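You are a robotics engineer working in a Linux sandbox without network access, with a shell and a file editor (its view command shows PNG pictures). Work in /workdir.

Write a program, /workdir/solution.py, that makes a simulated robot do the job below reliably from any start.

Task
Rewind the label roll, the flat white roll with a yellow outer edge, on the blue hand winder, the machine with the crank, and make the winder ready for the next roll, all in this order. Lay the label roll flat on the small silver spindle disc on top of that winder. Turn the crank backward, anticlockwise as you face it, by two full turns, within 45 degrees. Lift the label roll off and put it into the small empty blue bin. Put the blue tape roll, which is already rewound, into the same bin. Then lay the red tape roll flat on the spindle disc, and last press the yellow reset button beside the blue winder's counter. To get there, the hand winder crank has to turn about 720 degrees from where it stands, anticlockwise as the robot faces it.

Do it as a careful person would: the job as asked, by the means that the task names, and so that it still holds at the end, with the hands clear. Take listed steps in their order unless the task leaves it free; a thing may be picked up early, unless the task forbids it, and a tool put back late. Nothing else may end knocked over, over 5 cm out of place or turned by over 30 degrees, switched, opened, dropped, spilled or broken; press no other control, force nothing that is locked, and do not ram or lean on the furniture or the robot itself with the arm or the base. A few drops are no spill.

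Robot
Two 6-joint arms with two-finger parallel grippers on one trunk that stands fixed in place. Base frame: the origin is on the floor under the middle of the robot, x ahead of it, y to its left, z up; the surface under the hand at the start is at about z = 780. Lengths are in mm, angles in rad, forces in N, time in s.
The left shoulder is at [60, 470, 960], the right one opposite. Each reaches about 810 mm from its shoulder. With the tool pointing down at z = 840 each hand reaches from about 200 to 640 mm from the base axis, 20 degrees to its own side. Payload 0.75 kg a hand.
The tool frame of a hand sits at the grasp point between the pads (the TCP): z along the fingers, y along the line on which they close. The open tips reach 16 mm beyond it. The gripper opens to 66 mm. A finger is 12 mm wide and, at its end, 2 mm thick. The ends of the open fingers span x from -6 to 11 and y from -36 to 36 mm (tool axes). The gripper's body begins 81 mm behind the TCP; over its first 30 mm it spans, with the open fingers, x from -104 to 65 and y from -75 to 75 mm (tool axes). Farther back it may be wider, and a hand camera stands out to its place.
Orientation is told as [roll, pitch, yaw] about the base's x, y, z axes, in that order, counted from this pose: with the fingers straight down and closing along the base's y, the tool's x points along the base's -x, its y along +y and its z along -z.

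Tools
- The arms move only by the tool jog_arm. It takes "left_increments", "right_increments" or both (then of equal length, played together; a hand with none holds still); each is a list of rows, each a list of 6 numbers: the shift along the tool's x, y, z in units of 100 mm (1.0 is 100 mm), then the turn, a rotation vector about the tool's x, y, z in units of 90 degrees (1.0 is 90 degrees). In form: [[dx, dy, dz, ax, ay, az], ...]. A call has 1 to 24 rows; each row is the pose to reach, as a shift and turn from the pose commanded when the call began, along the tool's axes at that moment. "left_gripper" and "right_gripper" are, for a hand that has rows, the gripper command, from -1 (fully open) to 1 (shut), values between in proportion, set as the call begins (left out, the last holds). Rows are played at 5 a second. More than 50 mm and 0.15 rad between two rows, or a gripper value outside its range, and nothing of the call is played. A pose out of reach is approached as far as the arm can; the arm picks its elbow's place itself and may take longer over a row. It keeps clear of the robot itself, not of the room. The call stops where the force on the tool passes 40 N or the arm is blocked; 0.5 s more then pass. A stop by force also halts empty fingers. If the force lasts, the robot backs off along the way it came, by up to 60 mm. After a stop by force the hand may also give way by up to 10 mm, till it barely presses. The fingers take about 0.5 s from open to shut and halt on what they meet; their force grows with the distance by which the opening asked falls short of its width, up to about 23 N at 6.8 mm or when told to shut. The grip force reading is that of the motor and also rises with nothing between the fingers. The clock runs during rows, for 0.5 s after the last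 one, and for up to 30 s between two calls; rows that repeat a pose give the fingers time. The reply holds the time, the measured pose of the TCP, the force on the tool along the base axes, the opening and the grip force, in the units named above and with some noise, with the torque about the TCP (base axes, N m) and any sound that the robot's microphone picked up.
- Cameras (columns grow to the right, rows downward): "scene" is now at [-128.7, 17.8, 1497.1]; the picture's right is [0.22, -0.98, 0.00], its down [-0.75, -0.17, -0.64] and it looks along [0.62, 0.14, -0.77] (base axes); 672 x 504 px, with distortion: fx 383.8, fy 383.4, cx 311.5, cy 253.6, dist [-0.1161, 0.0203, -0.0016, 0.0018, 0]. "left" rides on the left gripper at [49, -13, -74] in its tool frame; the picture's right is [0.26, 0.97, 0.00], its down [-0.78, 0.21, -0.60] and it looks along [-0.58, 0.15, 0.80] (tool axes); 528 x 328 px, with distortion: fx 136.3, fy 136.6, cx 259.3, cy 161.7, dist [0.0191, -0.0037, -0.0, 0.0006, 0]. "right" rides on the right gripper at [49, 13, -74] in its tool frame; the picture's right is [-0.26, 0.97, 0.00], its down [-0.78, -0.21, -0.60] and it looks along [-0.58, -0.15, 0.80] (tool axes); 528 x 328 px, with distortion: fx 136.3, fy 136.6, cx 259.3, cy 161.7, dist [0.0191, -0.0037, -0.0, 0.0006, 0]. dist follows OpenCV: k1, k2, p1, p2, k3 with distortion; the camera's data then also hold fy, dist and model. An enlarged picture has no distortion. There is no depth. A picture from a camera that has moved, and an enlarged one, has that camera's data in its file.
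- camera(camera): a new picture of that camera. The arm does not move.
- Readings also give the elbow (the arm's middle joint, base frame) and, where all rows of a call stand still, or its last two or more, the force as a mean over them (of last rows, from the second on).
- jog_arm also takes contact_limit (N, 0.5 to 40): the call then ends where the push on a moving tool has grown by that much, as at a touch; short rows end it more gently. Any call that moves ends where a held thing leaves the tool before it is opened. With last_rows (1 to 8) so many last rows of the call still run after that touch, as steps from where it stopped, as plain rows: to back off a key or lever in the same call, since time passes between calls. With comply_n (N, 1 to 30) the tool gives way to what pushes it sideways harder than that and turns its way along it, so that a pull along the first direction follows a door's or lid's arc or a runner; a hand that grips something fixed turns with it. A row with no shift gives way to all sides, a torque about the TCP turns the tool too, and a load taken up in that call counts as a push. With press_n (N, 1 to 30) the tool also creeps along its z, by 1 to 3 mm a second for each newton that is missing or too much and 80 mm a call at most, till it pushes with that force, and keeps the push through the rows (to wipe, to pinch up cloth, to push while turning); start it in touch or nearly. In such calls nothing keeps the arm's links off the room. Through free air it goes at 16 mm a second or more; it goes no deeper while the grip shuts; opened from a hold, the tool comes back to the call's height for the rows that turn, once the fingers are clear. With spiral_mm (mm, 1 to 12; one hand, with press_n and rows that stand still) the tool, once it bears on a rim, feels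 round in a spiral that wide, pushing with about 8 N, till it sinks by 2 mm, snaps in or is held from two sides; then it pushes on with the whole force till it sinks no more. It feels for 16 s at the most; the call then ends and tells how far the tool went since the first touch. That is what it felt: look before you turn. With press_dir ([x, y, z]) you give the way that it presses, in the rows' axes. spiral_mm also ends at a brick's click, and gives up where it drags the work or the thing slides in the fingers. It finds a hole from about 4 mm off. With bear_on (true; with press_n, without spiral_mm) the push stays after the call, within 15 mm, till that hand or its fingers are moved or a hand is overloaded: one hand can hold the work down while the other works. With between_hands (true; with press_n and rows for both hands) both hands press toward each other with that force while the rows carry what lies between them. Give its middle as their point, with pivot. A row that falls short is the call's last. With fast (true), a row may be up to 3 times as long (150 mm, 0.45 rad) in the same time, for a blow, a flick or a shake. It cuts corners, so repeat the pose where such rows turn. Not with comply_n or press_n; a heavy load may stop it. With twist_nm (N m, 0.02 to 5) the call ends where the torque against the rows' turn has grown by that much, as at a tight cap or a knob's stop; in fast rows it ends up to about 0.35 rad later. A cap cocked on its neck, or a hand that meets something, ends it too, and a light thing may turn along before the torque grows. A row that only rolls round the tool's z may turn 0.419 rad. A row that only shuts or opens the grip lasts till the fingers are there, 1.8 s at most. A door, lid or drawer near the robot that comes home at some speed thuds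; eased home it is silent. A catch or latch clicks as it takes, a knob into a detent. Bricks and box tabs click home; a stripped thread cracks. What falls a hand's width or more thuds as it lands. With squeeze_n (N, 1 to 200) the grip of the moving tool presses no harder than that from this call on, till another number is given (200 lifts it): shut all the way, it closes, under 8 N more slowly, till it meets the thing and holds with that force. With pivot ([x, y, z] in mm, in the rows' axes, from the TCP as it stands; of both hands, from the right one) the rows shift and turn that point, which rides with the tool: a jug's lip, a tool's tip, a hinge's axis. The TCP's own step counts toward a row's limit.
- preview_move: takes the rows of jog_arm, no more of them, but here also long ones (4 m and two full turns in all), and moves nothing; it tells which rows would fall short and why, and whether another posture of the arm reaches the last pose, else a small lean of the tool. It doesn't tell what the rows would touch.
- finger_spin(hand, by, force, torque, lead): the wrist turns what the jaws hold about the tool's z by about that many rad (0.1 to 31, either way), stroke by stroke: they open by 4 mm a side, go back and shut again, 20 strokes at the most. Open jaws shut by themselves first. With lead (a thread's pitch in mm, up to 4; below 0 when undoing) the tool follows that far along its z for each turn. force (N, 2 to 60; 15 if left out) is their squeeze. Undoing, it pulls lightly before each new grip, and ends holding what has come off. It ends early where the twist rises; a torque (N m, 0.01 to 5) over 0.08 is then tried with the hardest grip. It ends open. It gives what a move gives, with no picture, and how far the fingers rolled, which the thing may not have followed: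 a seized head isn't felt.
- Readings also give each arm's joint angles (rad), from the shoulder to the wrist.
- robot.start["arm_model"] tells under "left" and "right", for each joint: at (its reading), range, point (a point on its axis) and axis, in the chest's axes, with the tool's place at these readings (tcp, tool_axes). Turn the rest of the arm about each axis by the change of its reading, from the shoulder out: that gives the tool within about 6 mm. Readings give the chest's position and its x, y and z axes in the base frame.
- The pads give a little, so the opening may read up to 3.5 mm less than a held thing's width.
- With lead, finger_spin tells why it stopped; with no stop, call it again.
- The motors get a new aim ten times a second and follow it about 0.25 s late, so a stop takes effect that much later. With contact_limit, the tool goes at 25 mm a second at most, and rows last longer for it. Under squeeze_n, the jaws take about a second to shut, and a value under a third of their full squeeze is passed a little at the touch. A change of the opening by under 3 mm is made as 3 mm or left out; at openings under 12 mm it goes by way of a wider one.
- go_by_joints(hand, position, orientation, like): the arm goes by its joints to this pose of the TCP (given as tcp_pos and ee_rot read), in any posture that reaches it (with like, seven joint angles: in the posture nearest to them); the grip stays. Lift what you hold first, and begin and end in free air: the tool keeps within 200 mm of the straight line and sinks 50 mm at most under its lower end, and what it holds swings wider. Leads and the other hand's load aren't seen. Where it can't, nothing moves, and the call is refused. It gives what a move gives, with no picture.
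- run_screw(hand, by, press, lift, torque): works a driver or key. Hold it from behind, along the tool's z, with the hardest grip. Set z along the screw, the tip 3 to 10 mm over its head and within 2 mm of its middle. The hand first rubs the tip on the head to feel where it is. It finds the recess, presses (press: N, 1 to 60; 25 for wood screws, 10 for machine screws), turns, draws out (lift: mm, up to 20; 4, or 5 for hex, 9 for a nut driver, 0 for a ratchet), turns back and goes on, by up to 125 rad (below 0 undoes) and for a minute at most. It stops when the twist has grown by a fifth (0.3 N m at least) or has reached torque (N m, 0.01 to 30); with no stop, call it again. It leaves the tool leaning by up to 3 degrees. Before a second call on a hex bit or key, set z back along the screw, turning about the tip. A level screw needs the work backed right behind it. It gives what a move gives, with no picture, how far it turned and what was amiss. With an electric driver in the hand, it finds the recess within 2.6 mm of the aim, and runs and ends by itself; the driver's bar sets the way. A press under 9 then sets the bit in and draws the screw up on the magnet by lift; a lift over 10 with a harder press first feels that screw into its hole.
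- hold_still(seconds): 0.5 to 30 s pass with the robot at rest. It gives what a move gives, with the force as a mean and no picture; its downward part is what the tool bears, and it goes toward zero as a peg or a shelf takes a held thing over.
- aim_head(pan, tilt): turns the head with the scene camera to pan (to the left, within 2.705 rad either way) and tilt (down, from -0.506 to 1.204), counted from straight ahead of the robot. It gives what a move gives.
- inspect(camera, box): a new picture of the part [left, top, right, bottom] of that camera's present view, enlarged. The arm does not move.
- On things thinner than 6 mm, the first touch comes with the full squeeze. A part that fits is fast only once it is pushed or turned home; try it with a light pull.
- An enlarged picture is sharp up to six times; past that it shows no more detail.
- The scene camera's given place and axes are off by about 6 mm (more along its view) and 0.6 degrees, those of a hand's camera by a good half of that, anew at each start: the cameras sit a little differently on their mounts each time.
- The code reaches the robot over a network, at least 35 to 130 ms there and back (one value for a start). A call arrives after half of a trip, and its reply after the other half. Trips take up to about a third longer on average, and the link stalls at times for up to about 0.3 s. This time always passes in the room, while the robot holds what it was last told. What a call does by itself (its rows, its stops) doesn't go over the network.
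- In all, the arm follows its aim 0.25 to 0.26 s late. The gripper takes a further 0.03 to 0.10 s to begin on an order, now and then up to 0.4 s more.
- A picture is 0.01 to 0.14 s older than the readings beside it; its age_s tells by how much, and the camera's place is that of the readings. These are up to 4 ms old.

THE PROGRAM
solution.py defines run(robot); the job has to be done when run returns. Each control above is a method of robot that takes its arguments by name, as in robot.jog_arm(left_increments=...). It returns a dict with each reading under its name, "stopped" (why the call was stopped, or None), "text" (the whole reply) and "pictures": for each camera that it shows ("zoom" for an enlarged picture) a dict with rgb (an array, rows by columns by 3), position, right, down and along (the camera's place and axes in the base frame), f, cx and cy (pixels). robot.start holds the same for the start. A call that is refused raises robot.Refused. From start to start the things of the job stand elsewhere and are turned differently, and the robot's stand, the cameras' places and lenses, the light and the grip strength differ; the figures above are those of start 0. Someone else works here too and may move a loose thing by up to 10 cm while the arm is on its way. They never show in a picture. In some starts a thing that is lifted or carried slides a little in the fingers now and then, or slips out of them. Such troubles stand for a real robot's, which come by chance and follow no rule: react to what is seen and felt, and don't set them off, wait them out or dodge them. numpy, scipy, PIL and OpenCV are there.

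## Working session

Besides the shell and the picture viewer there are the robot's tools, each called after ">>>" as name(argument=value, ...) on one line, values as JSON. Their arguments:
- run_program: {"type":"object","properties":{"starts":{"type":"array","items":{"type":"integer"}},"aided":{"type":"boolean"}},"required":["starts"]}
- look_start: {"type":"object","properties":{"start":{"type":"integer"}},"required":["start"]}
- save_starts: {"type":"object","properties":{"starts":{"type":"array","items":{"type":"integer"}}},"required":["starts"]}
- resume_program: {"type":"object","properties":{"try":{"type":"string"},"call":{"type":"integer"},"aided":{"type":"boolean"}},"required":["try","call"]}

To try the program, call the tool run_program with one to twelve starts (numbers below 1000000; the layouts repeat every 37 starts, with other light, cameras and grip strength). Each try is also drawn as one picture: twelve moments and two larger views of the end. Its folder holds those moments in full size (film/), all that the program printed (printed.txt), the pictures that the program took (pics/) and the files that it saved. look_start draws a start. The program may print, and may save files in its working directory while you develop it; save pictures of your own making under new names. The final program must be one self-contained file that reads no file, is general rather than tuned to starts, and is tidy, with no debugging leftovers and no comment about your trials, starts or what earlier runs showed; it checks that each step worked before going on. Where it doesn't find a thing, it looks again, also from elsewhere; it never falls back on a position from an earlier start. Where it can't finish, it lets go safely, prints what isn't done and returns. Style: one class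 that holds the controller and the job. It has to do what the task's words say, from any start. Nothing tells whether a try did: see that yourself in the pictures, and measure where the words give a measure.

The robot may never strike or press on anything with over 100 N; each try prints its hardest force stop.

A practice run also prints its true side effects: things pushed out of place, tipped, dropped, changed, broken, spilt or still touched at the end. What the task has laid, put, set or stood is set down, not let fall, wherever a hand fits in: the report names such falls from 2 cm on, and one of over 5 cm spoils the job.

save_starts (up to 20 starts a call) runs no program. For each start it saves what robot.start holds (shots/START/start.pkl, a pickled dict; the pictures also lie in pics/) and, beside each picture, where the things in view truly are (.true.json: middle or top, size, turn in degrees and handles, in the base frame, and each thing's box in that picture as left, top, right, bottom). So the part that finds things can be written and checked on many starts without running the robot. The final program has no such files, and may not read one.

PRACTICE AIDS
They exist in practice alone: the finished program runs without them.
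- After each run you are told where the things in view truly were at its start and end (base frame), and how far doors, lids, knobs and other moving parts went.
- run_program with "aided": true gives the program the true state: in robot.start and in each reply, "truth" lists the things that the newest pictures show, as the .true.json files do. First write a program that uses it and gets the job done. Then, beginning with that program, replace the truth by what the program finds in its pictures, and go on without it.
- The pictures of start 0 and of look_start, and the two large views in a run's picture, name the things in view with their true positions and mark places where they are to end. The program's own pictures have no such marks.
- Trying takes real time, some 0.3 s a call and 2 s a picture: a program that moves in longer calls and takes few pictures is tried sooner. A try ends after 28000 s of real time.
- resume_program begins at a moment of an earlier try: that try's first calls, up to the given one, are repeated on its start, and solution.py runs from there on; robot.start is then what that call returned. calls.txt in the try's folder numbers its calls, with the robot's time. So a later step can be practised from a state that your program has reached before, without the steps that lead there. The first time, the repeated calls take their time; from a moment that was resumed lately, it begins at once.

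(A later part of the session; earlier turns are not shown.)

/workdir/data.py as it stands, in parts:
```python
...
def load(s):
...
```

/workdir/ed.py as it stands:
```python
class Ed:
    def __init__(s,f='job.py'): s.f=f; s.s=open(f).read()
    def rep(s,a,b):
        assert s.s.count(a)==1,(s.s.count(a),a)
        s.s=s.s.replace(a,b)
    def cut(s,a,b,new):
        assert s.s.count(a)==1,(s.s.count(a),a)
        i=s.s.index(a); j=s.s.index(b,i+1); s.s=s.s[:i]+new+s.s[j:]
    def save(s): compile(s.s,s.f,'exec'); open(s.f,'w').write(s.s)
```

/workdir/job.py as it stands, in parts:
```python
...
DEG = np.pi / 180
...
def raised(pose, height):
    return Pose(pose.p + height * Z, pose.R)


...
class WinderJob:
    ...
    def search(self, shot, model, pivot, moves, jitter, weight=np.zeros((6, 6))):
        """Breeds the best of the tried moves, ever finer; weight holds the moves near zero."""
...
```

>>> run_program(starts=[8,12,21,2,19,15,13,17], aided=true)

```text
start 8: the program ran to its end; ended at 220 s after 159 calls; force stops 0; side effects: none; picture: runs/016_start8/film.png
truly, at the start (base frame, mm): tag roll middle [370.0, 48.0, 793.0], turned -180.0 degrees; hand winder spindle top [690.0, 290.0, 944.0], turned -90.0 degrees; hand winder crank middle [539.0, 290.0, 900.0], turned to -0.0 degrees (shut 0.0, open 360.0); wound bin middle [389.0, -159.0, 815.0], turned 12.0 degrees; tape roll middle [556.0, -18.0, 789.0], turned 28.0 degrees; tape roll middle [634.0, -169.0, 789.0], turned -144.0 degrees; hand winder reset button middle [566.0, 65.0, 860.0], slid to -0.0 (shut 0.0, open 6.0); wire offcut middle [395.0, 218.0, 784.0], turned -1.0 degrees; wire offcut middle [480.0, 115.0, 784.0], turned -111.0 degrees; wire offcut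 middle [349.0, 353.0, 784.0], turned 58.0 degrees; hand winder spindle middle [690.0, 290.0, 939.0], turned to -0.0 degrees (shut 0.0, open 360.0)
truly, at the end (base frame, mm): tag roll middle [376.0, -115.0, 797.0], turned -82.0 degrees; hand winder spindle top [690.0, 290.0, 944.0], turned -91.0 degrees; hand winder crank middle [539.0, 290.0, 900.0], turned to -0.1 degrees (shut 0.0, open 360.0); wound bin middle [392.0, -160.0, 815.0], turned 12.0 degrees; tape roll middle [556.0, -18.0, 789.0], turned 28.0 degrees; tape roll middle [634.0, -169.0, 789.0], turned -144.0 degrees; hand winder reset button middle [566.0, 65.0, 860.0], slid to -0.0 (shut 0.0, open 6.0); wire offcut middle [349.0, 353.0, 784.0], turned 58.0 degrees; slot liner former power switch middle [564.0, -510.0, 842.0], turned to 0.0 degrees (shut 0.0, open 90.0); bobbin middle [386.0, 695.0, 800.0], turned 180.0 degrees; wire offcut middle [395.0, 218.0, 784.0], turned -1.0 degrees; bobbin middle [378.0, 780.0, 800.0], turned -154.0 degrees; slot liner former guard middle [688.0, -555.0, 978.0], turned to -0.0 degrees (shut 0.0, open 95.0); slot liner former creasing roller middle [710.0, -550.0, 950.0], turned to 0.0 degrees (shut 0.0, open 360.0); hand winder spindle middle [690.0, 290.0, 939.0], turned to -0.9 degrees (shut 0.0, open 360.0); bobbin middle [391.0, 865.0, 800.0], turned -143.0 degrees
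truly, parts that move: hand winder crank turns from 0 (shut) to 360 (open) degrees: -0 at the start, -0.1 to -0 on the way, -0.1 at the end; hand winder reset button slides from 0 (shut) to 6 (open) mm: -0 at the start, -0 to -0 on the way, -0 at the end; hand winder spindle turns from 0 (shut) to 360 (open) degrees: -0 at the start, -0.9 to -0 on the way, -0.9 at the end; coil winder start button slides from 0 (shut) to 6 (open) mm: -0 at the start, -0 to -0 on the way, -0 at the end; coil winder reset button slides from 0 (shut) to 6 (open) mm: -0 at the start, -0 to -0 on the way, -0 at the end; slot liner former power switch turns from 0 (shut) to 90 (open) degrees: 0 at the start, 0 to 0 on the way, 0 at the end; slot liner former guard turns from 0 (shut) to 95 (open) degrees: -0 at the start, -0 to -0 on the way, -0 at the end; slot liner former creasing roller turns from 0 (shut) to 360 (open) degrees: 0 at the start, 0 to 0 on the way, 0 at the end
A step went wrong: the label roll has been moved

start 12: the program ran to its end; ended at 162 s after 121 calls; force stops 0; side effects: none; picture: runs/016_start12/film.png
truly, at the start (base frame, mm): tag roll middle [317.0, 82.0, 793.0], turned -103.0 degrees; hand winder spindle top [690.0, 340.0, 944.0], turned -90.0 degrees; hand winder crank middle [539.0, 340.0, 900.0], turned to -0.0 degrees (shut 0.0, open 360.0); wound bin middle [394.0, -121.0, 815.0], turned 90.0 degrees; tape roll middle [548.0, -18.0, 789.0], turned -90.0 degrees; tape roll middle [569.0, -126.0, 789.0], turned -57.0 degrees; hand winder reset button middle [566.0, 115.0, 860.0], slid to -0.0 (shut 0.0, open 6.0); wire offcut middle [415.0, 210.0, 784.0], turned -1.0 degrees; wire offcut middle [369.0, 345.0, 784.0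], turned 58.0 degrees; slot liner former power switch middle [564.0, -460.0, 842.0], turned to 0.0 degrees (shut 0.0, open 90.0); slot liner former guard middle [688.0, -505.0, 978.0], turned to -0.0 degrees (shut 0.0, open 95.0); wire offcut middle [500.0, 107.0, 784.0], turned -111.0 degrees
truly, at the end (base frame, mm): tag roll middle [348.0, -103.0, 797.0], turned -118.0 degrees; hand winder spindle top [690.0, 340.0, 944.0], turned -90.0 degrees; hand winder crank middle [539.0, 340.0, 900.0], turned to -0.0 degrees (shut 0.0, open 360.0); wound bin middle [393.0, -118.0, 815.0], turned 88.0 degrees; tape roll middle [548.0, -18.0, 789.0], turned -90.0 degrees; tape roll middle [569.0, -126.0, 789.0], turned -57.0 degrees; hand winder reset button middle [566.0, 115.0, 860.0], slid to -0.0 (shut 0.0, open 6.0); wire offcut middle [369.0, 345.0, 784.0], turned 58.0 degrees; slot liner former power switch middle [564.0, -460.0, 842.0], turned to 0.0 degrees (shut 0.0, open 90.0); bobbin middle [386.0, 745.0, 800.0], turned 180.0 degrees; wire offcut middle [415.0, 210.0, 784.0], turned -1.0 degrees; slot liner former guard middle [688.0, -505.0, 978.0], turned to -0.0 degrees (shut 0.0, open 95.0); slot liner former creasing roller middle [710.0, -500.0, 950.0], turned to 0.0 degrees (shut 0.0, open 360.0); hand winder spindle middle [690.0, 340.0, 939.0], turned to -0.2 degrees (shut 0.0, open 360.0); bobbin middle [378.0, 830.0, 800.0], turned -154.0 degrees; slot lining bench first drawer middle [467.0, -640.0, 627.0], slid to 0.0 (shut 0.0, open 340.0)
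truly, parts that move: hand winder crank turns from 0 (shut) to 360 (open) degrees: -0 at the start, -0 to -0 on the way, -0 at the end; hand winder reset button slides from 0 (shut) to 6 (open) mm: -0 at the start, -0 to -0 on the way, -0 at the end; slot liner former power switch turns from 0 (shut) to 90 (open) degrees: 0 at the start, 0 to 0 on the way, 0 at the end; slot liner former guard turns from 0 (shut) to 95 (open) degrees: -0 at the start, -0 to -0 on the way, -0 at the end; coil winder start button slides from 0 (shut) to 6 (open) mm: -0 at the start, -0 to -0 on the way, -0 at the end; coil winder reset button slides from 0 (shut) to 6 (open) mm: -0 at the start, -0 to -0 on the way, -0 at the end; hand winder spindle turns from 0 (shut) to 360 (open) degrees: -0 at the start, -0.2 to -0 on the way, -0.2 at the end; slot liner former start button slides from 0 (shut) to 6 (open) mm: -0 at the start, -0 to -0 on the way, -0 at the end

start 21: the program ran to its end; ended at 115 s after 83 calls; force stops 0; side effects: none; picture: runs/016_start21/film.png
truly, at the start (base frame, mm): tag roll middle [327.0, 125.0, 793.0], turned 165.0 degrees; hand winder spindle top [690.0, 390.0, 944.0], turned -90.0 degrees; hand winder crank middle [539.0, 390.0, 900.0], turned to -0.0 degrees (shut 0.0, open 360.0); wound bin middle [350.0, -65.0, 815.0], turned -180.0 degrees; tape roll middle [532.0, 60.0, 789.0], turned -48.0 degrees; tape roll middle [590.0, -72.0, 789.0], turned -175.0 degrees; hand winder reset button middle [566.0, 165.0, 860.0], slid to -0.0 (shut 0.0, open 6.0); wire offcut middle [345.0, 260.0, 784.0], turned -1.0 degrees; wire offcut middle [299.0, 395.0, 784.0], turned 58.0 degrees; slot liner former power switch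 middle [564.0, -410.0, 842.0], turned to 0.0 degrees (shut 0.0, open 90.0); slot liner former guard middle [688.0, -455.0, 978.0], turned to -0.0 degrees (shut 0.0, open 95.0)
truly, at the end (base frame, mm): tag roll middle [341.0, -114.0, 797.0], turned 52.0 degrees; hand winder spindle top [690.0, 390.0, 944.0], turned -90.0 degrees; hand winder crank middle [539.0, 390.0, 900.0], turned to 0.1 degrees (shut 0.0, open 360.0); wound bin middle [350.0, -66.0, 815.0], turned -180.0 degrees; tape roll middle [532.0, 60.0, 789.0], turned -48.0 degrees; tape roll middle [590.0, -72.0, 789.0], turned -175.0 degrees; hand winder reset button middle [566.0, 165.0, 860.0], slid to -0.0 (shut 0.0, open 6.0); wire offcut middle [299.0, 395.0, 784.0], turned 58.0 degrees; slot liner former power switch middle [564.0, -410.0, 842.0], turned to 0.0 degrees (shut 0.0, open 90.0); wire offcut middle [345.0, 260.0, 784.0], turned -1.0 degrees; slot liner former start button middle [566.0, -700.0, 848.0], slid to -0.0 (shut 0.0, open 6.0); slot liner former guard middle [688.0, -455.0, 978.0], turned to -0.0 degrees (shut 0.0, open 95.0); bobbin middle [386.0, 795.0, 800.0], turned 180.0 degrees; hand winder spindle middle [690.0, 390.0, 939.0], turned to 0.4 degrees (shut 0.0, open 360.0); slot liner former creasing roller middle [710.0, -450.0, 950.0], turned to 0.0 degrees (shut 0.0, open 360.0); wire offcut middle [430.0, 157.0, 784.0], turned -111.0 degrees
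truly, parts that move: hand winder crank turns from 0 (shut) to 360 (open) degrees: -0 at the start, -0 to 0.1 on the way, 0.1 at the end; hand winder reset button slides from 0 (shut) to 6 (open) mm: -0 at the start, -0 to -0 on the way, -0 at the end; slot liner former power switch turns from 0 (shut) to 90 (open) degrees: 0 at the start, 0 to 0 on the way, 0 at the end; slot liner former guard turns from 0 (shut) to 95 (open) degrees: -0 at the start, -0 to -0 on the way, -0 at the end; coil winder start button slides from 0 (shut) to 6 (open) mm: -0 at the start, -0 to -0 on the way, -0 at the end; hand winder spindle turns from 0 (shut) to 360 (open) degrees: -0 at the start, -0 to 0.4 on the way, 0.4 at the end; coil winder reset button slides from 0 (shut) to 6 (open) mm: -0 at the start, -0 to -0 on the way, -0 at the end; slot liner former start button slides from 0 (shut) to 6 (open) mm: -0 at the start, -0 to -0 on the way, -0 at the end

start 2: the program ran to its end; ended at 32 s after 25 calls; force stops 0; side effects: none; picture: runs/016_start2/film.png
truly, at the start (base frame, mm): tag roll middle [354.0, 100.0, 793.0], turned -15.0 degrees; hand winder spindle top [690.0, 340.0, 944.0], turned -90.0 degrees; hand winder crank middle [539.0, 340.0, 900.0], turned to -0.0 degrees (shut 0.0, open 360.0); wound bin middle [427.0, -85.0, 815.0], turned 84.0 degrees; tape roll middle [530.0, 54.0, 789.0], turned 180.0 degrees; tape roll middle [617.0, -119.0, 789.0], turned 40.0 degrees; hand winder reset button middle [566.0, 115.0, 860.0], slid to -0.0 (shut 0.0, open 6.0); wire offcut middle [395.0, 254.0, 784.0], turned -1.0 degrees; wire offcut middle [349.0, 389.0, 784.0], turned 58.0 degrees; slot liner former power switch middle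 [564.0, -460.0, 842.0], turned to 0.0 degrees (shut 0.0, open 90.0); wire offcut middle [480.0, 151.0, 784.0], turned -111.0 degrees; slot liner former guard middle [688.0, -505.0, 978.0], turned to -0.0 degrees (shut 0.0, open 95.0)
truly, at the end (base frame, mm): tag roll middle [358.0, 172.0, 793.0], turned -17.0 degrees; hand winder spindle top [690.0, 340.0, 944.0], turned -90.0 degrees; hand winder crank middle [539.0, 340.0, 900.0], turned to -0.0 degrees (shut 0.0, open 360.0); wound bin middle [427.0, -85.0, 815.0], turned 84.0 degrees; tape roll middle [530.0, 54.0, 789.0], turned 180.0 degrees; tape roll middle [617.0, -119.0, 789.0], turned 40.0 degrees; hand winder reset button middle [566.0, 115.0, 860.0], slid to -0.0 (shut 0.0, open 6.0); wire offcut middle [480.0, 151.0, 784.0], turned -111.0 degrees; wire offcut middle [395.0, 254.0, 784.0], turned -1.0 degrees; coil winding bench second drawer middle [467.0, 240.0, 627.0], slid to 0.0 (shut 0.0, open 340.0); slot liner former power switch middle [564.0, -460.0, 842.0], turned to 0.0 degrees (shut 0.0, open 90.0); wire offcut middle [349.0, 389.0, 784.0], turned 58.0 degrees; slot liner former guard middle [688.0, -505.0, 978.0], turned to -0.0 degrees (shut 0.0, open 95.0); slot liner former creasing roller middle [710.0, -500.0, 950.0], turned to 0.0 degrees (shut 0.0, open 360.0); slot lining bench first drawer middle [467.0, -640.0, 627.0], slid to 0.0 (shut 0.0, open 340.0); hand winder spindle middle [690.0, 340.0, 939.0], turned to -0.0 degrees (shut 0.0, open 360.0)
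truly, parts that move: hand winder crank turns from 0 (shut) to 360 (open) degrees: -0 at the start, -0 to -0 on the way, -0 at the end; hand winder reset button slides from 0 (shut) to 6 (open) mm: -0 at the start, -0 to -0 on the way, -0 at the end; slot liner former power switch turns from 0 (shut) to 90 (open) degrees: 0 at the start, 0 to 0 on the way, 0 at the end; slot liner former guard turns from 0 (shut) to 95 (open) degrees: -0 at the start, -0 to -0 on the way, -0 at the end; coil winder start button slides from 0 (shut) to 6 (open) mm: -0 at the start, -0 to -0 on the way, -0 at the end; coil winder reset button slides from 0 (shut) to 6 (open) mm: -0 at the start, -0 to -0 on the way, -0 at the end; hand winder spindle turns from 0 (shut) to 360 (open) degrees: -0 at the start, -0 to -0 on the way, -0 at the end; hand winder spindle turns from 0 (shut) to 360 (open) degrees: -0 at the start, -0 to -0 on the way, -0 at the end
pick(name,opts); hand=s.load.hand
                                                         ~~~~~~^^^^^^^^^^^
  File "/workdir/dbg.py", line 77, in g
    try: r=getattr(super(Dbg,s),name)(*a,**k)
           ~~~~~~~~~~~~~~~~~~~~~~~~~~^^^^^^^^
  File "/workdir/job.py", line 1259, in pick
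    self.sight_roll(hand, name, span)
    ~~~~~~~~~~~~~~~^^^^^^^^^^^^^^^^^^
  File "/workdir/job.py", line 1157, in sight_roll
    raise Retry(f"the {name} has been moved")
job.Retry: the label roll has been moved

start 19: the program ran to its end; ended at 116 s after 89 calls; force stops 0; side effects: none; picture: runs/016_start19/film.png
truly, at the start (base frame, mm): tag roll middle [311.0, 109.0, 793.0], turned -167.0 degrees; hand winder spindle top [690.0, 390.0, 944.0], turned -90.0 degrees; hand winder crank middle [539.0, 390.0, 900.0], turned to -0.0 degrees (shut 0.0, open 360.0); wound bin middle [357.0, -65.0, 815.0], turned -180.0 degrees; tape roll middle [497.0, 28.0, 789.0], turned 22.0 degrees; tape roll middle [614.0, -108.0, 789.0], turned 88.0 degrees; hand winder reset button middle [566.0, 165.0, 860.0], slid to -0.0 (shut 0.0, open 6.0); wire offcut middle [352.0, 260.0, 784.0], turned -1.0 degrees; wire offcut middle [306.0, 395.0, 784.0], turned 58.0 degrees; wire offcut middle [437.0, 157.0, 784.0], turned -111.0 degrees; slot liner former power switch middle [564.0, -410.0, 842.0], turned to 0.0 degrees (shut 0.0, open 90.0); slot liner former guard middle [688.0, -455.0, 978.0], turned to -0.0 degrees (shut 0.0, open 95.0)
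truly, at the end (base frame, mm): tag roll middle [345.0, -115.0, 797.0], turned -121.0 degrees; hand winder spindle top [690.0, 390.0, 944.0], turned -89.0 degrees; hand winder crank middle [539.0, 390.0, 900.0], turned to 0.1 degrees (shut 0.0, open 360.0); wound bin middle [357.0, -68.0, 815.0], turned -180.0 degrees; tape roll middle [497.0, 28.0, 789.0], turned 22.0 degrees; tape roll middle [614.0, -108.0, 789.0], turned 88.0 degrees; hand winder reset button middle [566.0, 165.0, 860.0], slid to -0.0 (shut 0.0, open 6.0); wire offcut middle [306.0, 395.0, 784.0], turned 58.0 degrees; slot liner former power switch middle [564.0, -410.0, 842.0], turned to 0.0 degrees (shut 0.0, open 90.0); wire offcut middle [352.0, 260.0, 784.0], turned -1.0 degrees; slot liner former start button middle [566.0, -700.0, 848.0], slid to -0.0 (shut 0.0, open 6.0); bobbin middle [386.0, 795.0, 800.0], turned 180.0 degrees; slot liner former guard middle [688.0, -455.0, 978.0], turned to -0.0 degrees (shut 0.0, open 95.0); hand winder spindle middle [690.0, 390.0, 939.0], turned to 0.8 degrees (shut 0.0, open 360.0); slot liner former creasing roller middle [710.0, -450.0, 950.0], turned to 0.0 degrees (shut 0.0, open 360.0); slot lining bench first drawer middle [467.0, -590.0, 627.0], slid to 0.0 (shut 0.0, open 340.0)
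truly, parts that move: hand winder crank turns from 0 (shut) to 360 (open) degrees: -0 at the start, -0 to 0.1 on the way, 0.1 at the end; hand winder reset button slides from 0 (shut) to 6 (open) mm: -0 at the start, -0 to -0 on the way, -0 at the end; slot liner former power switch turns from 0 (shut) to 90 (open) degrees: 0 at the start, 0 to 0 on the way, 0 at the end; slot liner former guard turns from 0 (shut) to 95 (open) degrees: -0 at the start, -0 to -0 on the way, -0 at the end; coil winder start button slides from 0 (shut) to 6 (open) mm: -0 at the start, -0 to -0 on the way, -0 at the end; hand winder spindle turns from 0 (shut) to 360 (open) degrees: -0 at the start, -0 to 0.8 on the way, 0.8 at the end; coil winder reset button slides from 0 (shut) to 6 (open) mm: -0 at the start, -0 to -0 on the way, -0 at the end; hand winder spindle turns from 0 (shut) to 360 (open) degrees: -0 at the start, -0 to -0 on the way, -0 at the end

start 15: the program ran to its end; ended at 32 s after 25 calls; force stops 0; side effects: none; picture: runs/016_start15/film.png
truly, at the start (base frame, mm): tag roll middle [323.0, 135.0, 793.0], turned 26.0 degrees; hand winder spindle top [690.0, 390.0, 944.0], turned -90.0 degrees; hand winder crank middle [539.0, 390.0, 900.0], turned to -0.0 degrees (shut 0.0, open 360.0); wound bin middle [343.0, -66.0, 815.0], turned 172.0 degrees; tape roll middle [529.0, 13.0, 789.0], turned -97.0 degrees; tape roll middle [635.0, -79.0, 789.0], turned 87.0 degrees; hand winder reset button middle [566.0, 165.0, 860.0], slid to -0.0 (shut 0.0, open 6.0); wire offcut middle [367.0, 260.0, 784.0], turned -1.0 degrees; wire offcut middle [321.0, 395.0, 784.0], turned 58.0 degrees; slot liner former power switch middle [564.0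, -410.0, 842.0], turned to 0.0 degrees (shut 0.0, open 90.0); slot liner former guard middle [688.0, -455.0, 978.0], turned to -0.0 degrees (shut 0.0, open 95.0); wire offcut middle [452.0, 157.0, 784.0], turned -111.0 degrees
truly, at the end (base frame, mm): tag roll middle [380.0, 180.0, 793.0], turned 26.0 degrees; hand winder spindle top [690.0, 390.0, 944.0], turned -90.0 degrees; hand winder crank middle [539.0, 390.0, 900.0], turned to -0.0 degrees (shut 0.0, open 360.0); wound bin middle [343.0, -66.0, 815.0], turned 172.0 degrees; tape roll middle [529.0, 13.0, 789.0], turned -97.0 degrees; tape roll middle [635.0, -79.0, 789.0], turned 87.0 degrees; hand winder reset button middle [566.0, 165.0, 860.0], slid to -0.0 (shut 0.0, open 6.0); wire offcut middle [452.0, 157.0, 784.0], turned -111.0 degrees; wire offcut middle [367.0, 260.0, 784.0], turned -1.0 degrees; wire offcut middle [321.0, 395.0, 784.0], turned 58.0 degrees; coil winding bench second drawer middle [467.0, 290.0, 627.0], slid to 0.0 (shut 0.0, open 340.0); slot liner former power switch middle [564.0, -410.0, 842.0], turned to 0.0 degrees (shut 0.0, open 90.0); slot liner former start button middle [566.0, -700.0, 848.0], slid to -0.0 (shut 0.0, open 6.0); slot liner former guard middle [688.0, -455.0, 978.0], turned to -0.0 degrees (shut 0.0, open 95.0); slot liner former creasing roller middle [710.0, -450.0, 950.0], turned to 0.0 degrees (shut 0.0, open 360.0); slot lining bench first drawer middle [467.0, -590.0, 627.0], slid to 0.0 (shut 0.0, open 340.0)
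truly, parts that move: hand winder crank turns from 0 (shut) to 360 (open) degrees: -0 at the start, -0 to -0 on the way, -0 at the end; hand winder reset button slides from 0 (shut) to 6 (open) mm: -0 at the start, -0 to -0 on the way, -0 at the end; slot liner former power switch turns from 0 (shut) to 90 (open) degrees: 0 at the start, 0 to 0 on the way, 0 at the end; slot liner former guard turns from 0 (shut) to 95 (open) degrees: -0 at the start, -0 to -0 on the way, -0 at the end; coil winder start button slides from 0 (shut) to 6 (open) mm: -0 at the start, -0 to -0 on the way, -0 at the end; hand winder spindle turns from 0 (shut) to 360 (open) degrees: -0 at the start, -0 to -0 on the way, -0 at the end; coil winder reset button slides from 0 (shut) to 6 (open) mm: -0 at the start, -0 to -0 on the way, -0 at the end; slot liner former start button slides from 0 (shut) to 6 (open) mm: -0 at the start, -0 to -0 on the way, -0 at the end
           ~~~~~~~~~~~~~~~~~~~~~~~~~~^^^^^^^^
  File "/workdir/job.py", line 1259, in pick
    self.sight_roll(hand, name, span)
    ~~~~~~~~~~~~~~~^^^^^^^^^^^^^^^^^^
  File "/workdir/job.py", line 1150, in sight_roll
    known, seen = self.rolls[name], self.see_roll(hand, name, span)
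                                    ~~~~~~~~~~~~~^^^^^^^^^^^^^^^^^^
  File "/workdir/job.py", line 1145, in see_roll
    raise Retry(f"the {name} is not where it was")
job.Retry: the label roll is not where it was

start 13: the program ran to its end; ended at 176 s after 135 calls; force stops 0; side effects: none; picture: runs/016_start13/film.png
truly, at the start (base frame, mm): tag roll middle [389.0, 34.0, 793.0], turned -93.0 degrees; hand winder spindle top [690.0, 290.0, 944.0], turned -90.0 degrees; hand winder crank middle [539.0, 290.0, 900.0], turned to -0.0 degrees (shut 0.0, open 360.0); wound bin middle [379.0, -161.0, 815.0], turned 71.0 degrees; tape roll middle [564.0, -37.0, 789.0], turned 93.0 degrees; tape roll middle [638.0, -208.0, 789.0], turned -147.0 degrees; hand winder reset button middle [566.0, 65.0, 860.0], slid to -0.0 (shut 0.0, open 6.0); wire offcut middle [395.0, 209.0, 784.0], turned -1.0 degrees; wire offcut middle [349.0, 344.0, 784.0], turned 58.0 degrees; slot liner former power switch middle [564.0, -510.0, 842.0], turned to 0.0 degrees (shut 0.0, open 90.0); wire offcut middle [480.0, 106.0, 784.0], turned -111.0 degrees; slot liner former guard middle [688.0, -555.0, 978.0], turned to -0.0 degrees (shut 0.0, open 95.0)
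truly, at the end (base frame, mm): tag roll middle [345.0, -127.0, 797.0], turned -131.0 degrees; hand winder spindle top [690.0, 290.0, 944.0], turned -92.0 degrees; hand winder crank middle [539.0, 290.0, 900.0], turned to -0.3 degrees (shut 0.0, open 360.0); wound bin middle [379.0, -157.0, 815.0], turned 69.0 degrees; tape roll middle [564.0, -37.0, 789.0], turned 93.0 degrees; tape roll middle [638.0, -208.0, 789.0], turned -147.0 degrees; hand winder reset button middle [566.0, 65.0, 860.0], slid to -0.0 (shut 0.0, open 6.0); wire offcut middle [349.0, 344.0, 784.0], turned 58.0 degrees; bobbin middle [386.0, 695.0, 800.0], turned 180.0 degrees; slot liner former power switch middle [564.0, -510.0, 842.0], turned to 0.0 degrees (shut 0.0, open 90.0); bobbin middle [378.0, 780.0, 800.0], turned -154.0 degrees; wire offcut middle [395.0, 209.0, 784.0], turned -1.0 degrees; slot liner former guard middle [688.0, -555.0, 978.0], turned to -0.0 degrees (shut 0.0, open 95.0); slot liner former creasing roller middle [710.0, -550.0, 950.0], turned to 0.0 degrees (shut 0.0, open 360.0); slot liner former start button middle [566.0, -800.0, 848.0], slid to -0.0 (shut 0.0, open 6.0); bobbin middle [391.0, 865.0, 800.0], turned -143.0 degrees
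truly, parts that move: hand winder crank turns from 0 (shut) to 360 (open) degrees: -0 at the start, -0.3 to -0 on the way, -0.3 at the end; hand winder reset button slides from 0 (shut) to 6 (open) mm: -0 at the start, -0 to -0 on the way, -0 at the end; slot liner former power switch turns from 0 (shut) to 90 (open) degrees: 0 at the start, 0 to 0 on the way, 0 at the end; slot liner former guard turns from 0 (shut) to 95 (open) degrees: -0 at the start, -0 to -0 on the way, -0 at the end; coil winder start button slides from 0 (shut) to 6 (open) mm: -0 at the start, -0 to -0 on the way, -0 at the end; coil winder reset button slides from 0 (shut) to 6 (open) mm: -0 at the start, -0 to -0 on the way, -0 at the end; hand winder spindle turns from 0 (shut) to 360 (open) degrees: -0 at the start, -1.5 to -0 on the way, -1.5 at the end; slot liner former creasing roller turns from 0 (shut) to 360 (open) degrees: 0 at the start, 0 to 0 on the way, 0 at the end
A step went wrong: stopped in row 5 (left hand): the held thing left the tool; the commanded pose is now the measured one

start 17: the program ran to its end; ended at 28 s after 22 calls; force stops 0; side effects: none; picture: runs/016_start17/film.png
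truly, at the start (base frame, mm): tag roll middle [324.0, 106.0, 793.0], turned 63.0 degrees; hand winder spindle top [690.0, 390.0, 944.0], turned -90.0 degrees; hand winder crank middle [539.0, 390.0, 900.0], turned to -0.0 degrees (shut 0.0, open 360.0); wound bin middle [364.0, -84.0, 815.0], turned -85.0 degrees; tape roll middle [577.0, 80.0, 789.0], turned 81.0 degrees; tape roll middle [662.0, -107.0, 789.0], turned -52.0 degrees; hand winder reset button middle [566.0, 165.0, 860.0], slid to -0.0 (shut 0.0, open 6.0); wire offcut middle [358.0, 260.0, 784.0], turned -1.0 degrees; slot liner former power switch middle [564.0, -410.0, 842.0], turned to 0.0 degrees (shut 0.0, open 90.0); wire offcut middle [312.0, 395.0, 784.0], turned 58.0 degrees; slot liner former guard middle [688.0, -455.0, 978.0], turned to -0.0 degrees (shut 0.0, open 95.0)
truly, at the end (base frame, mm): tag roll middle [350.0, 163.0, 793.0], turned 62.0 degrees; hand winder spindle top [690.0, 390.0, 944.0], turned -90.0 degrees; hand winder crank middle [539.0, 390.0, 900.0], turned to -0.0 degrees (shut 0.0, open 360.0); wound bin middle [364.0, -84.0, 815.0], turned -85.0 degrees; tape roll middle [577.0, 80.0, 789.0], turned 81.0 degrees; tape roll middle [662.0, -107.0, 789.0], turned -52.0 degrees; hand winder reset button middle [566.0, 165.0, 860.0], slid to -0.0 (shut 0.0, open 6.0); wire offcut middle [443.0, 157.0, 784.0], turned -111.0 degrees; wire offcut middle [358.0, 260.0, 784.0], turned -1.0 degrees; slot liner former power switch middle [564.0, -410.0, 842.0], turned to 0.0 degrees (shut 0.0, open 90.0); wire offcut middle [312.0, 395.0, 784.0], turned 58.0 degrees; coil winding bench second drawer middle [467.0, 290.0, 627.0], slid to 0.0 (shut 0.0, open 340.0);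 slot liner former start button middle [566.0, -700.0, 848.0], slid to -0.0 (shut 0.0, open 6.0); slot liner former guard middle [688.0, -455.0, 978.0], turned to -0.0 degrees (shut 0.0, open 95.0); slot liner former creasing roller middle [710.0, -450.0, 950.0], turned to 0.0 degrees (shut 0.0, open 360.0); slot lining bench first drawer middle [467.0, -590.0, 627.0], slid to 0.0 (shut 0.0, open 340.0)
truly, parts that move: hand winder crank turns from 0 (shut) to 360 (open) degrees: -0 at the start, -0 to -0 on the way, -0 at the end; hand winder reset button slides from 0 (shut) to 6 (open) mm: -0 at the start, -0 to -0 on the way, -0 at the end; slot liner former power switch turns from 0 (shut) to 90 (open) degrees: 0 at the start, 0 to 0 on the way, 0 at the end; slot liner former guard turns from 0 (shut) to 95 (open) degrees: -0 at the start, -0 to -0 on the way, -0 at the end; coil winder start button slides from 0 (shut) to 6 (open) mm: -0 at the start, -0 to -0 on the way, -0 at the end; hand winder spindle turns from 0 (shut) to 360 (open) degrees: -0 at the start, -0 to -0 on the way, -0 at the end; coil winder reset button slides from 0 (shut) to 6 (open) mm: -0 at the start, -0 to -0 on the way, -0 at the end; slot liner former start button slides from 0 (shut) to 6 (open) mm: -0 at the start, -0 to -0 on the way, -0 at the end
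           ~~~~~~~~~~~~~~~~~~~~~~~~~~^^^^^^^^
  File "/workdir/job.py", line 1259, in pick
    self.sight_roll(hand, name, span)
    ~~~~~~~~~~~~~~~^^^^^^^^^^^^^^^^^^
  File "/workdir/job.py", line 1150, in sight_roll
    known, seen = self.rolls[name], self.see_roll(hand, name, span)
                                    ~~~~~~~~~~~~~^^^^^^^^^^^^^^^^^^
  File "/workdir/job.py", line 1145, in see_roll
    raise Retry(f"the {name} is not where it was")
job.Retry: the label roll is not where it was
```

```bash
cd /workdir; cat > t29.py <<'E'
import glob,re,pickle,sys,numpy as np
for d in sorted(glob.glob(f'runs/{sys.argv[1]}_start*')):
    L=open(d+'/log.txt').read().split('\n'); i=[k for k,l in enumerate(L) if 'DROP' in l]
    if not i: continue
    print(d,L[i[0]])
    for l in L[i[0]:]:
        if re.search('find_roll.*label|EXC|corr|gap . 0|load #|pick|push',l):
            o=re.sub(r" \['\[.*","",l)[:130]
            if 'find_roll' in l:
                k=int(re.search(r'#(\d+)',l)[1]); tr=pickle.load(open(f'{d}/raw/{k:03d}.pkl','rb'))[2]
                o+=str([(t['centre'],t['tilt']) for t in tr if t['name']=='tag roll'])
            print('  ',o)
            if 'load #' in l: break
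E
python3 t29.py 016
```

```text
runs/016_start12 c34 t47  DROP [-0. 36.  0.]
   c40 t56   find_roll #13 label roll [719 564 793][0 -0 0] 0.90[([724.0, 556.0, 793.0], 180)]
   c40 t56   pick label roll
   c43 t67    find_roll #14 label roll [722 558 796][-0 -0 0] 0.85[([724.0, 556.0, 793.0], 180)]
   c43 t67    corr l [-2.9 5.7 -3.1] [0.6 -0.1 0.0] shift [-4.3 12.4 -1.6] tw [0.3 0.1 -0.5]
   c48 t71    find_roll #15 label roll [719 564 793][1 -1 -0] 0.84[([724.0, 556.0, 793.0], 180)]
   c48 t71    corr l [0.2 0.0 0.3] [-0.2 0.3 0.0] shift [-4.1 12.4 -1.4] tw [0.4 0.4 -0.6]
   c53 t77    gap l 0 -> 15.0
   c55 t78    load #16 [0.77 0.89] d [-0.9 3.1 -2.2] [-2.5 1.4 -0.0] grip [0.6 -40.0 12.9] gap 14.9
runs/016_start13 c37 t47  DROP [-19.8 -19.8   0. ]
   c43 t56   find_roll #13 label roll [647 288 961][2 -12 -0] 0.89[([661.0, 287.0, 954.0], 13)]
   c43 t56   pick label roll
   c46 t65    find_roll #14 label roll [662 305 958][4 -12 10] 0.79[([661.0, 287.0, 954.0], 13)]
   c46 t65    corr l [-11.7 -13.7 3.3] [-0.0 -0.0 0.0] shift [-14.3 -6.6 14.3] tw [-1.5 -2.8 0.9]
   c49 t68    find_roll #15 label roll [651 289 960][4 -13 10] 0.80[([661.0, 287.0, 954.0], 13)]
   c49 t68    corr l [-1.4 2.0 1.8] [-0.0 0.0 0.0] shift [-15.7 -4.6 16.1] tw [-1.5 -2.8 0.9]
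   c52 t72    gap l 0 -> 16.0
   c54 t74    load #16 [0.81 0.83] d [0.6 0.1 4.2] [-0.3 -0.5 0.1] grip [-0.5 36.1 10.3] gap 16.0
runs/016_start19 c35 t48  DROP [-31.1 -31.1   0. ]
   c41 t56   find_roll #13 label roll [628 359 960][7 -6 0] 0.91[([645.0, 351.0, 952.0], 11)]
   c41 t56   pick label roll
   c44 t64    find_roll #14 label roll [641 366 952][8 -6 0] 0.86[([645.0, 351.0, 952.0], 11)]
   c44 t64    corr l [-13.8 -6.9 8.1] [0.0 0.0 -0.0] shift [-17.1 3.5 12.0] tw [-1.6 0.2 -1.4]
   c48 t68    find_roll #15 label roll [628 360 959][8 -7 0] 0.85[([645.0, 351.0, 952.0], 11)]
   c48 t68    corr l [-0.2 -0.9 0.8] [0.0 0.0 0.0] shift [-17.3 2.6 12.8] tw [-1.6 0.2 -1.4]
   c52 t73    gap l 0 -> 17.6
   c54 t75    load #16 [0.81 0.87] d [-1.8 -1.9 3.4] [-3.3 -4.0 0.9] grip [3.3 37.5 12.9] gap 17.3
runs/016_start21 c33 t47  DROP [-25.5  25.5   0. ]
   c39 t55   find_roll #13 label roll [658 403 961][-4 -12 0] 0.88[([665.0, 400.0, 954.0], 13)]
   c39 t55   pick label roll
   c42 t64    find_roll #14 label roll [672 410 958][-5 -13 10] 0.86[([665.0, 400.0, 954.0], 13)]
   c42 t64    corr l [-13.2 -6.7 2.3] [0.0 0.0 -0.0] shift [-8.1 6.9 8.9] tw [0.9 -1.6 -2.5]
   c46 t67    find_roll #15 label roll [658 402 960][-5 -13 10] 0.84[([665.0, 400.0, 954.0], 13)]
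   c46 t67    corr l [0.1 1.5 0.9] [-0.0 -0.0 -0.0] shift [-8.0 8.4 9.8] tw [0.9 -1.6 -2.5]
   c49 t72    gap l 0 -> 16.8
   c51 t74    load #16 [0.80 0.93] d [-1.0 -1.1 0.2] [-1.0 0.1 0.2] grip [1.1 37.2 14.8] gap 16.8
runs/016_start8 c35 t52  DROP [-28.   0.   0.]
   c41 t60   find_roll #13 label roll [650 294 961][3 -13 -0] 0.91[([664.0, 284.0, 954.0], 13)]
   c41 t60   pick label roll
   c44 t70    find_roll #14 label roll [662 297 955][2 -13 10] 0.88[([664.0, 284.0, 954.0], 13)]
   c44 t70    corr l [-12.4 -3.4 6.1] [0.0 0.0 0.0] shift [-14.0 9.7 7.8] tw [-0.1 -0.3 3.5]
   c47 t72    find_roll #15 label roll [649 294 961][2 -13 10] 0.82[([664.0, 284.0, 954.0], 13)]
   c47 t72    corr l [0.3 -0.2 0.5] [-0.0 0.0 0.0] shift [-13.7 9.5 8.3] tw [-0.1 -0.3 3.5]
   c50 t76    gap l 0 -> 15.4
   c52 t78    load #16 [0.85 0.88] d [-1.8 -0.8 1.1] [-1.1 -0.2 0.2] grip [2.0 36.9 13.9] gap 15.4
```

```bash
cd /workdir; python3 - <<'E'
from ed import Ed
e=Ed()
e.rep("LEANING = np.array([9, 9, 7, 14 * DEG","LEANING = np.array([9, 9, 4, 14 * DEG")
e.rep("starts = [raised(fit[0], 8) for","starts = [raised(fit[0], 3) for")
e.save()
E
cat > solution.py <<'E'
import sys
sys.path.insert(0,'/workdir')
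from dbg import run
E
cp job.py v/job_017.py; python3 t26.py | head -10
```

```text
(579, 290) 10  0:45>-30 75:60>-15 150:55>-20 225:45>-30 300:45>-30 15:50>-25 90:60>-15 165:50>-25 240:45>-30 315:20>-25 | q4 0.28 r 510 room 12 q3 1.1
(579, 290) 10  40:50>-25 115:60>-15 190:45>-30 265:40>-35 340:45>-30 55:55>-20 130:60>-15 205:50>-25 280:45>-30 355:20>-25 | q4 0.28 r 512 room 15 q3 1.1
(579, 340) 10  0:45>-30 75:50>-25 150:55>-20 225:45>-30 300:45>-30 15:45>-30 90:55>-20 165:50>-25 240:40>-35 315:20>-25 | q4 0.30 r 476 room 12 q3 1.1
(579, 340) 10  40:50>-25 115:55>-20 190:40>-35 265:40>-35 340:45>-30 55:50>-25 130:60>-15 205:45>-30 280:40>-35 355:20>-25 | q4 0.29 r 471 room 18 q3 1.2
(579, 390) 10  0:45>-30 75:50>-25 150:45>-30 225:40>-35 300:40>-35 15:45>-30 90:50>-25 165:45>-30 240:40>-35 315:20>-25 | q4 0.30 r 440 room 16 q3 1.2
(579, 390) 10  40:45>-30 115:50>-25 190:40>-35 265:40>-35 340:45>-30 55:45>-30 130:50>-25 205:40>-35 280:40>-35 355:25>-20 | q4 0.30 r 441 room 18 q3 1.2
(629, 290) 10  0:45>-30 75:50>-25 150:50>-25 225:40>-35 300:40>-35 15:45>-30 90:50>-25 165:45>-30 240:40>-35 315:20>-25 | q4 0.38 r 540 room 16 q3 1.0
(629, 290) 10  40:45>-30 115:50>-25 190:40>-35 265:40>-35 340:45>-30 55:50>-25 130:50>-25 205:45>-30 280:40>-35 355:20>-25 | q4 0.37 r 542 room 18 q3 1.0
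(629, 390) 10  0:40>-35 75:45>-30 150:45>-30 225:40>-35 300:40>-35 15:45>-30 90:45>-30 165:40>-35 240:40>-35 315:20>-25 | q4 0.40 r 481 room 18 q3 1.1
(629, 390) 10  40:45>-30 115:45>-30 190:40>-35 265:40>-35 340:40>-35 55:45>-30 130:45>-30 205:40>-35 280:40>-35 355:25>-20 | q4 0.39 r 482 room 18 q3 1.1
Traceback (most recent call last):
  File "/workdir/t26.py", line 20, in <module>
    g=wall_grip(ROLLS['label roll'],tilt*DEG,1); c,fr=j.best_yaw(hand,g,Pose(j.shoulder[hand]+np.array(off)*[1,side,1],np.eye(3)),17,j.solids())
                                                      ~~~~~~~~~~^^^^^^^^^^^^^^^^^^^^^^^^^^^^^^^^^^^^^^^^^^^^^^^^^^^^^^^^^^^^^^^^^^^^^^^^^^^^^^^^
  File "/workdir/job.py", line 1184, in best_yaw
    height = DESCENTS["bin" if self.in_bin(place.p) else "bench"][0]
                               ~~~~~~~~~~~^^^^^^^^^
  File "/workdir/job.py", line 878, in in_bin
    x, y, z = np.moveaxis(to_local(self.bin, p), -1, 0)
                          ~~~~~~~~^^^^^^^^^^^^^
  File "/workdir/job.py", line 131, in to_local
    return (points - frame.p) @ frame.R
                     ^^^^^^^
AttributeError: 'NoneType' object has no attribute 'p'
```

>>> run_program(starts=[22,65,69,92,46,53,62,52,54,39,64,72], aided=true)

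```text
start 22: the program ran to its end; ended at 589 s after 414 calls; force stops 0; side effects: none; picture: runs/017_start22/film.png
truly, at the start (base frame, mm): tag roll middle [330.0, 25.0, 793.0], turned 100.0 degrees; hand winder spindle top [690.0, 290.0, 944.0], turned -90.0 degrees; hand winder crank middle [539.0, 290.0, 900.0], turned to -0.0 degrees (shut 0.0, open 360.0); wound bin middle [374.0, -165.0, 815.0], turned -180.0 degrees; tape roll middle [524.0, -85.0, 789.0], turned 83.0 degrees; tape roll middle [549.0, -211.0, 789.0], turned 99.0 degrees; hand winder reset button middle [566.0, 65.0, 860.0], slid to -0.0 (shut 0.0, open 6.0); wire offcut middle [369.0, 160.0, 784.0], turned -1.0 degrees; wire offcut middle [323.0, 295.0, 784.0], turned 58.0 degrees; wire offcut middle [454.0, 57.0, 784.0], turned -111.0 degrees
truly, at the end (base frame, mm): tag roll middle [388.0, -209.0, 797.0], turned 79.0 degrees; hand winder spindle top [690.0, 290.0, 944.0], turned -77.0 degrees; hand winder crank middle [539.0, 289.0, 900.0], turned to -717.8 degrees (shut 0.0, open 360.0); wound bin middle [377.0, -165.0, 815.0], turned -180.0 degrees; tape roll middle [358.0, -127.0, 793.0], turned 106.0 degrees; tape roll middle [689.0, 289.0, 953.0], turned 147.0 degrees; hand winder reset button middle [566.0, 65.0, 860.0], slid to -0.0 (shut 0.0, open 6.0); slot liner former power switch middle [564.0, -510.0, 842.0], turned to 0.0 degrees (shut 0.0, open 90.0); wire offcut middle [323.0, 295.0, 784.0], turned 58.0 degrees; bobbin middle [386.0, 695.0, 800.0], turned 180.0 degrees; slot liner former guard middle [688.0, -555.0, 978.0], turned to -0.0 degrees (shut 0.0, open 95.0); bobbin middle [378.0, 780.0, 800.0], turned -154.0 degrees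; slot liner former creasing roller middle [710.0, -550.0, 950.0], turned to 0.0 degrees (shut 0.0, open 360.0); wire offcut middle [369.0, 160.0, 784.0], turned -1.0 degrees; hand winder spindle middle [690.0, 290.0, 939.0], turned to -4306.7 degrees (shut 0.0, open 360.0); slot lining bench first drawer middle [467.0, -690.0, 627.0], slid to 0.0 (shut 0.0, open 340.0)
truly, parts that move: hand winder crank turns from 0 (shut) to 360 (open) degrees: -0 at the start, -717.8 to 0.2 on the way, -717.8 at the end; hand winder reset button slides from 0 (shut) to 6 (open) mm: -0 at the start, -0 to 6 on the way, -0 at the end; coil winder start button slides from 0 (shut) to 6 (open) mm: -0 at the start, -0 to -0 on the way, -0 at the end; coil winder reset button slides from 0 (shut) to 6 (open) mm: -0 at the start, -0 to -0 on the way, -0 at the end; hand winder spindle turns from 0 (shut) to 360 (open) degrees: -0 at the start, -4306.7 to 1.3 on the way, -4306.7 at the end; slot liner former power switch turns from 0 (shut) to 90 (open) degrees: 0 at the start, 0 to 0 on the way, 0 at the end; slot liner former guard turns from 0 (shut) to 95 (open) degrees: -0 at the start, -0 to -0 on the way, -0 at the end; hand winder spindle turns from 0 (shut) to 360 (open) degrees: -0 at the start, -0 to -0 on the way, -0 at the end
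The job is done.

start 65: the program ran to its end; ended at 597 s after 350 calls; force stops 13, the hardest at 40 N; side effects: none; picture: runs/017_start65/film.png
truly, at the start (base frame, mm): tag roll middle [370.0, 84.0, 793.0], turned -180.0 degrees; hand winder spindle top [690.0, 340.0, 944.0], turned -90.0 degrees; hand winder crank middle [539.0, 340.0, 900.0], turned to -0.0 degrees (shut 0.0, open 360.0); wound bin middle [367.0, -100.0, 815.0], turned -12.0 degrees; tape roll middle [543.0, 17.0, 789.0], turned -118.0 degrees; tape roll middle [659.0, -108.0, 789.0], turned -93.0 degrees; hand winder reset button middle [566.0, 115.0, 860.0], slid to -0.0 (shut 0.0, open 6.0); wire offcut middle [395.0, 254.0, 784.0], turned -1.0 degrees; wire offcut middle [349.0, 389.0, 784.0], turned 58.0 degrees; wire offcut middle [480.0, 151.0, 784.0], turned -111.0 degrees; slot liner former power switch middle [564.0, -460.0, 842.0], turned to 0.0 degrees (shut 0.0, open 90.0); slot liner former guard middle [688.0, -505.0, 978.0], turned to -0.0 degrees (shut 0.0, open 95.0)
truly, at the end (base frame, mm): tag roll middle [392.0, -55.0, 797.0], turned -103.0 degrees; hand winder spindle top [690.0, 340.0, 944.0], turned -53.0 degrees; hand winder crank middle [539.0, 336.0, 900.0], turned to -713.8 degrees (shut 0.0, open 360.0); wound bin middle [368.0, -99.0, 815.0], turned -12.0 degrees; tape roll middle [343.0, -130.0, 793.0], turned -173.0 degrees; tape roll middle [728.0, -74.0, 789.0], turned -92.0 degrees; hand winder reset button middle [566.0, 115.0, 860.0], slid to -0.0 (shut 0.0, open 6.0); wire offcut middle [349.0, 389.0, 784.0], turned 58.0 degrees; slot liner former power switch middle [564.0, -460.0, 842.0], turned to 0.0 degrees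 (shut 0.0, open 90.0); bobbin middle [386.0, 745.0, 800.0], turned 180.0 degrees; wire offcut middle [395.0, 254.0, 784.0], turned -1.0 degrees; slot liner former guard middle [688.0, -505.0, 978.0], turned to -0.0 degrees (shut 0.0, open 95.0); bobbin middle [378.0, 830.0, 800.0], turned -154.0 degrees; slot liner former creasing roller middle [710.0, -500.0, 950.0], turned to 0.0 degrees (shut 0.0, open 360.0); hand winder spindle middle [690.0, 340.0, 939.0], turned to -4282.5 degrees (shut 0.0, open 360.0); slot lining bench first drawer middle [467.0, -640.0, 627.0], slid to 0.0 (shut 0.0, open 340.0)
truly, parts that move: hand winder crank turns from 0 (shut) to 360 (open) degrees: -0 at the start, -713.8 to 0.4 on the way, -713.8 at the end; hand winder reset button slides from 0 (shut) to 6 (open) mm: -0 at the start, -0 to -0 on the way, -0 at the end; slot liner former power switch turns from 0 (shut) to 90 (open) degrees: 0 at the start, 0 to 0 on the way, 0 at the end; slot liner former guard turns from 0 (shut) to 95 (open) degrees: -0 at the start, -0 to -0 on the way, -0 at the end; coil winder start button slides from 0 (shut) to 6 (open) mm: -0 at the start, -0 to -0 on the way, -0 at the end; coil winder reset button slides from 0 (shut) to 6 (open) mm: -0 at the start, -0 to -0 on the way, -0 at the end; hand winder spindle turns from 0 (shut) to 360 (open) degrees: -0 at the start, -4282.7 to 2.6 on the way, -4282.5 at the end; hand winder spindle turns from 0 (shut) to 360 (open) degrees: -0 at the start, -0 to -0 on the way, -0 at the end
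A step went wrong: the red tape roll is not where it was
A step went wrong: there is no way to take the red tape roll
A step went wrong: there is no way to take the red tape roll
A step went wrong: there is no way to take the red tape roll
A step went wrong: there is no way to take the red tape roll
A step went wrong: there is no way to take the red tape roll
A step went wrong: there is no way to take the red tape roll
A step went wrong: there is no way to take the red tape roll
A step went wrong: there is no way to take the red tape roll
A step went wrong: there is no way to take the red tape roll
A step went wrong: there is no way to take the red tape roll
A step went wrong: there is no way to take the red tape roll
A step went wrong: the right arm is too short for this way
A step went wrong: stopped in row 3 (right hand): the force on the tool passed its limit at 40 N (the readings are from after the stop); the commanded pose is now the measured one
A step went wrong: the right arm is too short for this way
A step went wrong: the right arm is too short for this way
A step went wrong: the right arm is too short for this way
A step went wrong: stopped in row 3 (right hand): the force on the tool passed its limit at 40 N (the readings are from after the stop); the commanded pose is now the measured one
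A step went wrong: the right arm is too short for this way
A step went wrong: stopped in row 3 (right hand): the force on the tool passed its limit at 40 N (the readings are from after the stop); the commanded pose is now the measured one
Not done: lay the red tape roll on the disc; press the reset button.

start 69: the program ran to its end; ended at 553 s after 342 calls; force stops 0; side effects: none; picture: runs/017_start69/film.png
truly, at the start (base frame, mm): tag roll middle [370.0, 99.0, 793.0], turned 180.0 degrees; hand winder spindle top [690.0, 340.0, 944.0], turned -90.0 degrees; hand winder crank middle [539.0, 340.0, 900.0], turned to -0.0 degrees (shut 0.0, open 360.0); wound bin middle [368.0, -84.0, 815.0], turned -22.0 degrees; tape roll middle [542.0, 17.0, 789.0], turned 170.0 degrees; tape roll middle [603.0, -125.0, 789.0], turned 141.0 degrees; hand winder reset button middle [566.0, 115.0, 860.0], slid to -0.0 (shut 0.0, open 6.0); wire offcut middle [395.0, 269.0, 784.0], turned -1.0 degrees; wire offcut middle [480.0, 166.0, 784.0], turned -111.0 degrees; wire offcut middle [349.0, 404.0, 784.0], turned 57.0 degrees
truly, at the end (base frame, mm): tag roll middle [402.0, -51.0, 797.0], turned -20.0 degrees; hand winder spindle top [690.0, 340.0, 944.0], turned -75.0 degrees; hand winder crank middle [539.0, 338.0, 900.0], turned to -717.5 degrees (shut 0.0, open 360.0); wound bin middle [369.0, -85.0, 815.0], turned -22.0 degrees; tape roll middle [342.0, -114.0, 793.0], turned 85.0 degrees; tape roll middle [688.0, 342.0, 953.0], turned 163.0 degrees; hand winder reset button middle [566.0, 115.0, 860.0], slid to -0.0 (shut 0.0, open 6.0); wire offcut middle [349.0, 404.0, 784.0], turned 57.0 degrees; slot liner former power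 switch middle [564.0, -460.0, 842.0], turned to 0.0 degrees (shut 0.0, open 90.0); wire offcut middle [395.0, 269.0, 784.0], turned -1.0 degrees; coil winder start button middle [516.0, 710.0, 845.0], slid to -0.0 (shut 0.0, open 6.0); bobbin middle [386.0, 745.0, 800.0], turned 180.0 degrees; slot liner former guard middle [687.0, -505.0, 978.0], turned to -0.0 degrees (shut 0.0, open 95.0); coil winder reset button middle [516.0, 780.0, 845.0], slid to -0.0 (shut 0.0, open 6.0); slot liner former creasing roller middle [710.0, -500.0, 950.0], turned to 0.0 degrees (shut 0.0, open 360.0); hand winder spindle middle [690.0, 340.0, 939.0], turned to -4304.8 degrees (shut 0.0, open 360.0)
truly, parts that move: hand winder crank turns from 0 (shut) to 360 (open) degrees: -0 at the start, -717.5 to -0 on the way, -717.5 at the end; hand winder reset button slides from 0 (shut) to 6 (open) mm: -0 at the start, -0 to 6 on the way, -0 at the end; coil winder start button slides from 0 (shut) to 6 (open) mm: -0 at the start, -0 to -0 on the way, -0 at the end; coil winder reset button slides from 0 (shut) to 6 (open) mm: -0 at the start, -0 to -0 on the way, -0 at the end; hand winder spindle turns from 0 (shut) to 360 (open) degrees: -0 at the start, -4304.8 to -0 on the way, -4304.8 at the end; slot liner former power switch turns from 0 (shut) to 90 (open) degrees: 0 at the start, 0 to 0 on the way, 0 at the end; slot liner former guard turns from 0 (shut) to 95 (open) degrees: -0 at the start, -0 to -0 on the way, -0 at the end; slot liner former creasing roller turns from 0 (shut) to 360 (open) degrees: 0 at the start, 0 to 0 on the way, 0 at the end
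A step went wrong: the left arm is too short for this way
The job is done.

start 92: the program ran to its end; ended at 596 s after 407 calls; force stops 1, the hardest at 40 N; side effects: none; picture: runs/017_start92/film.png
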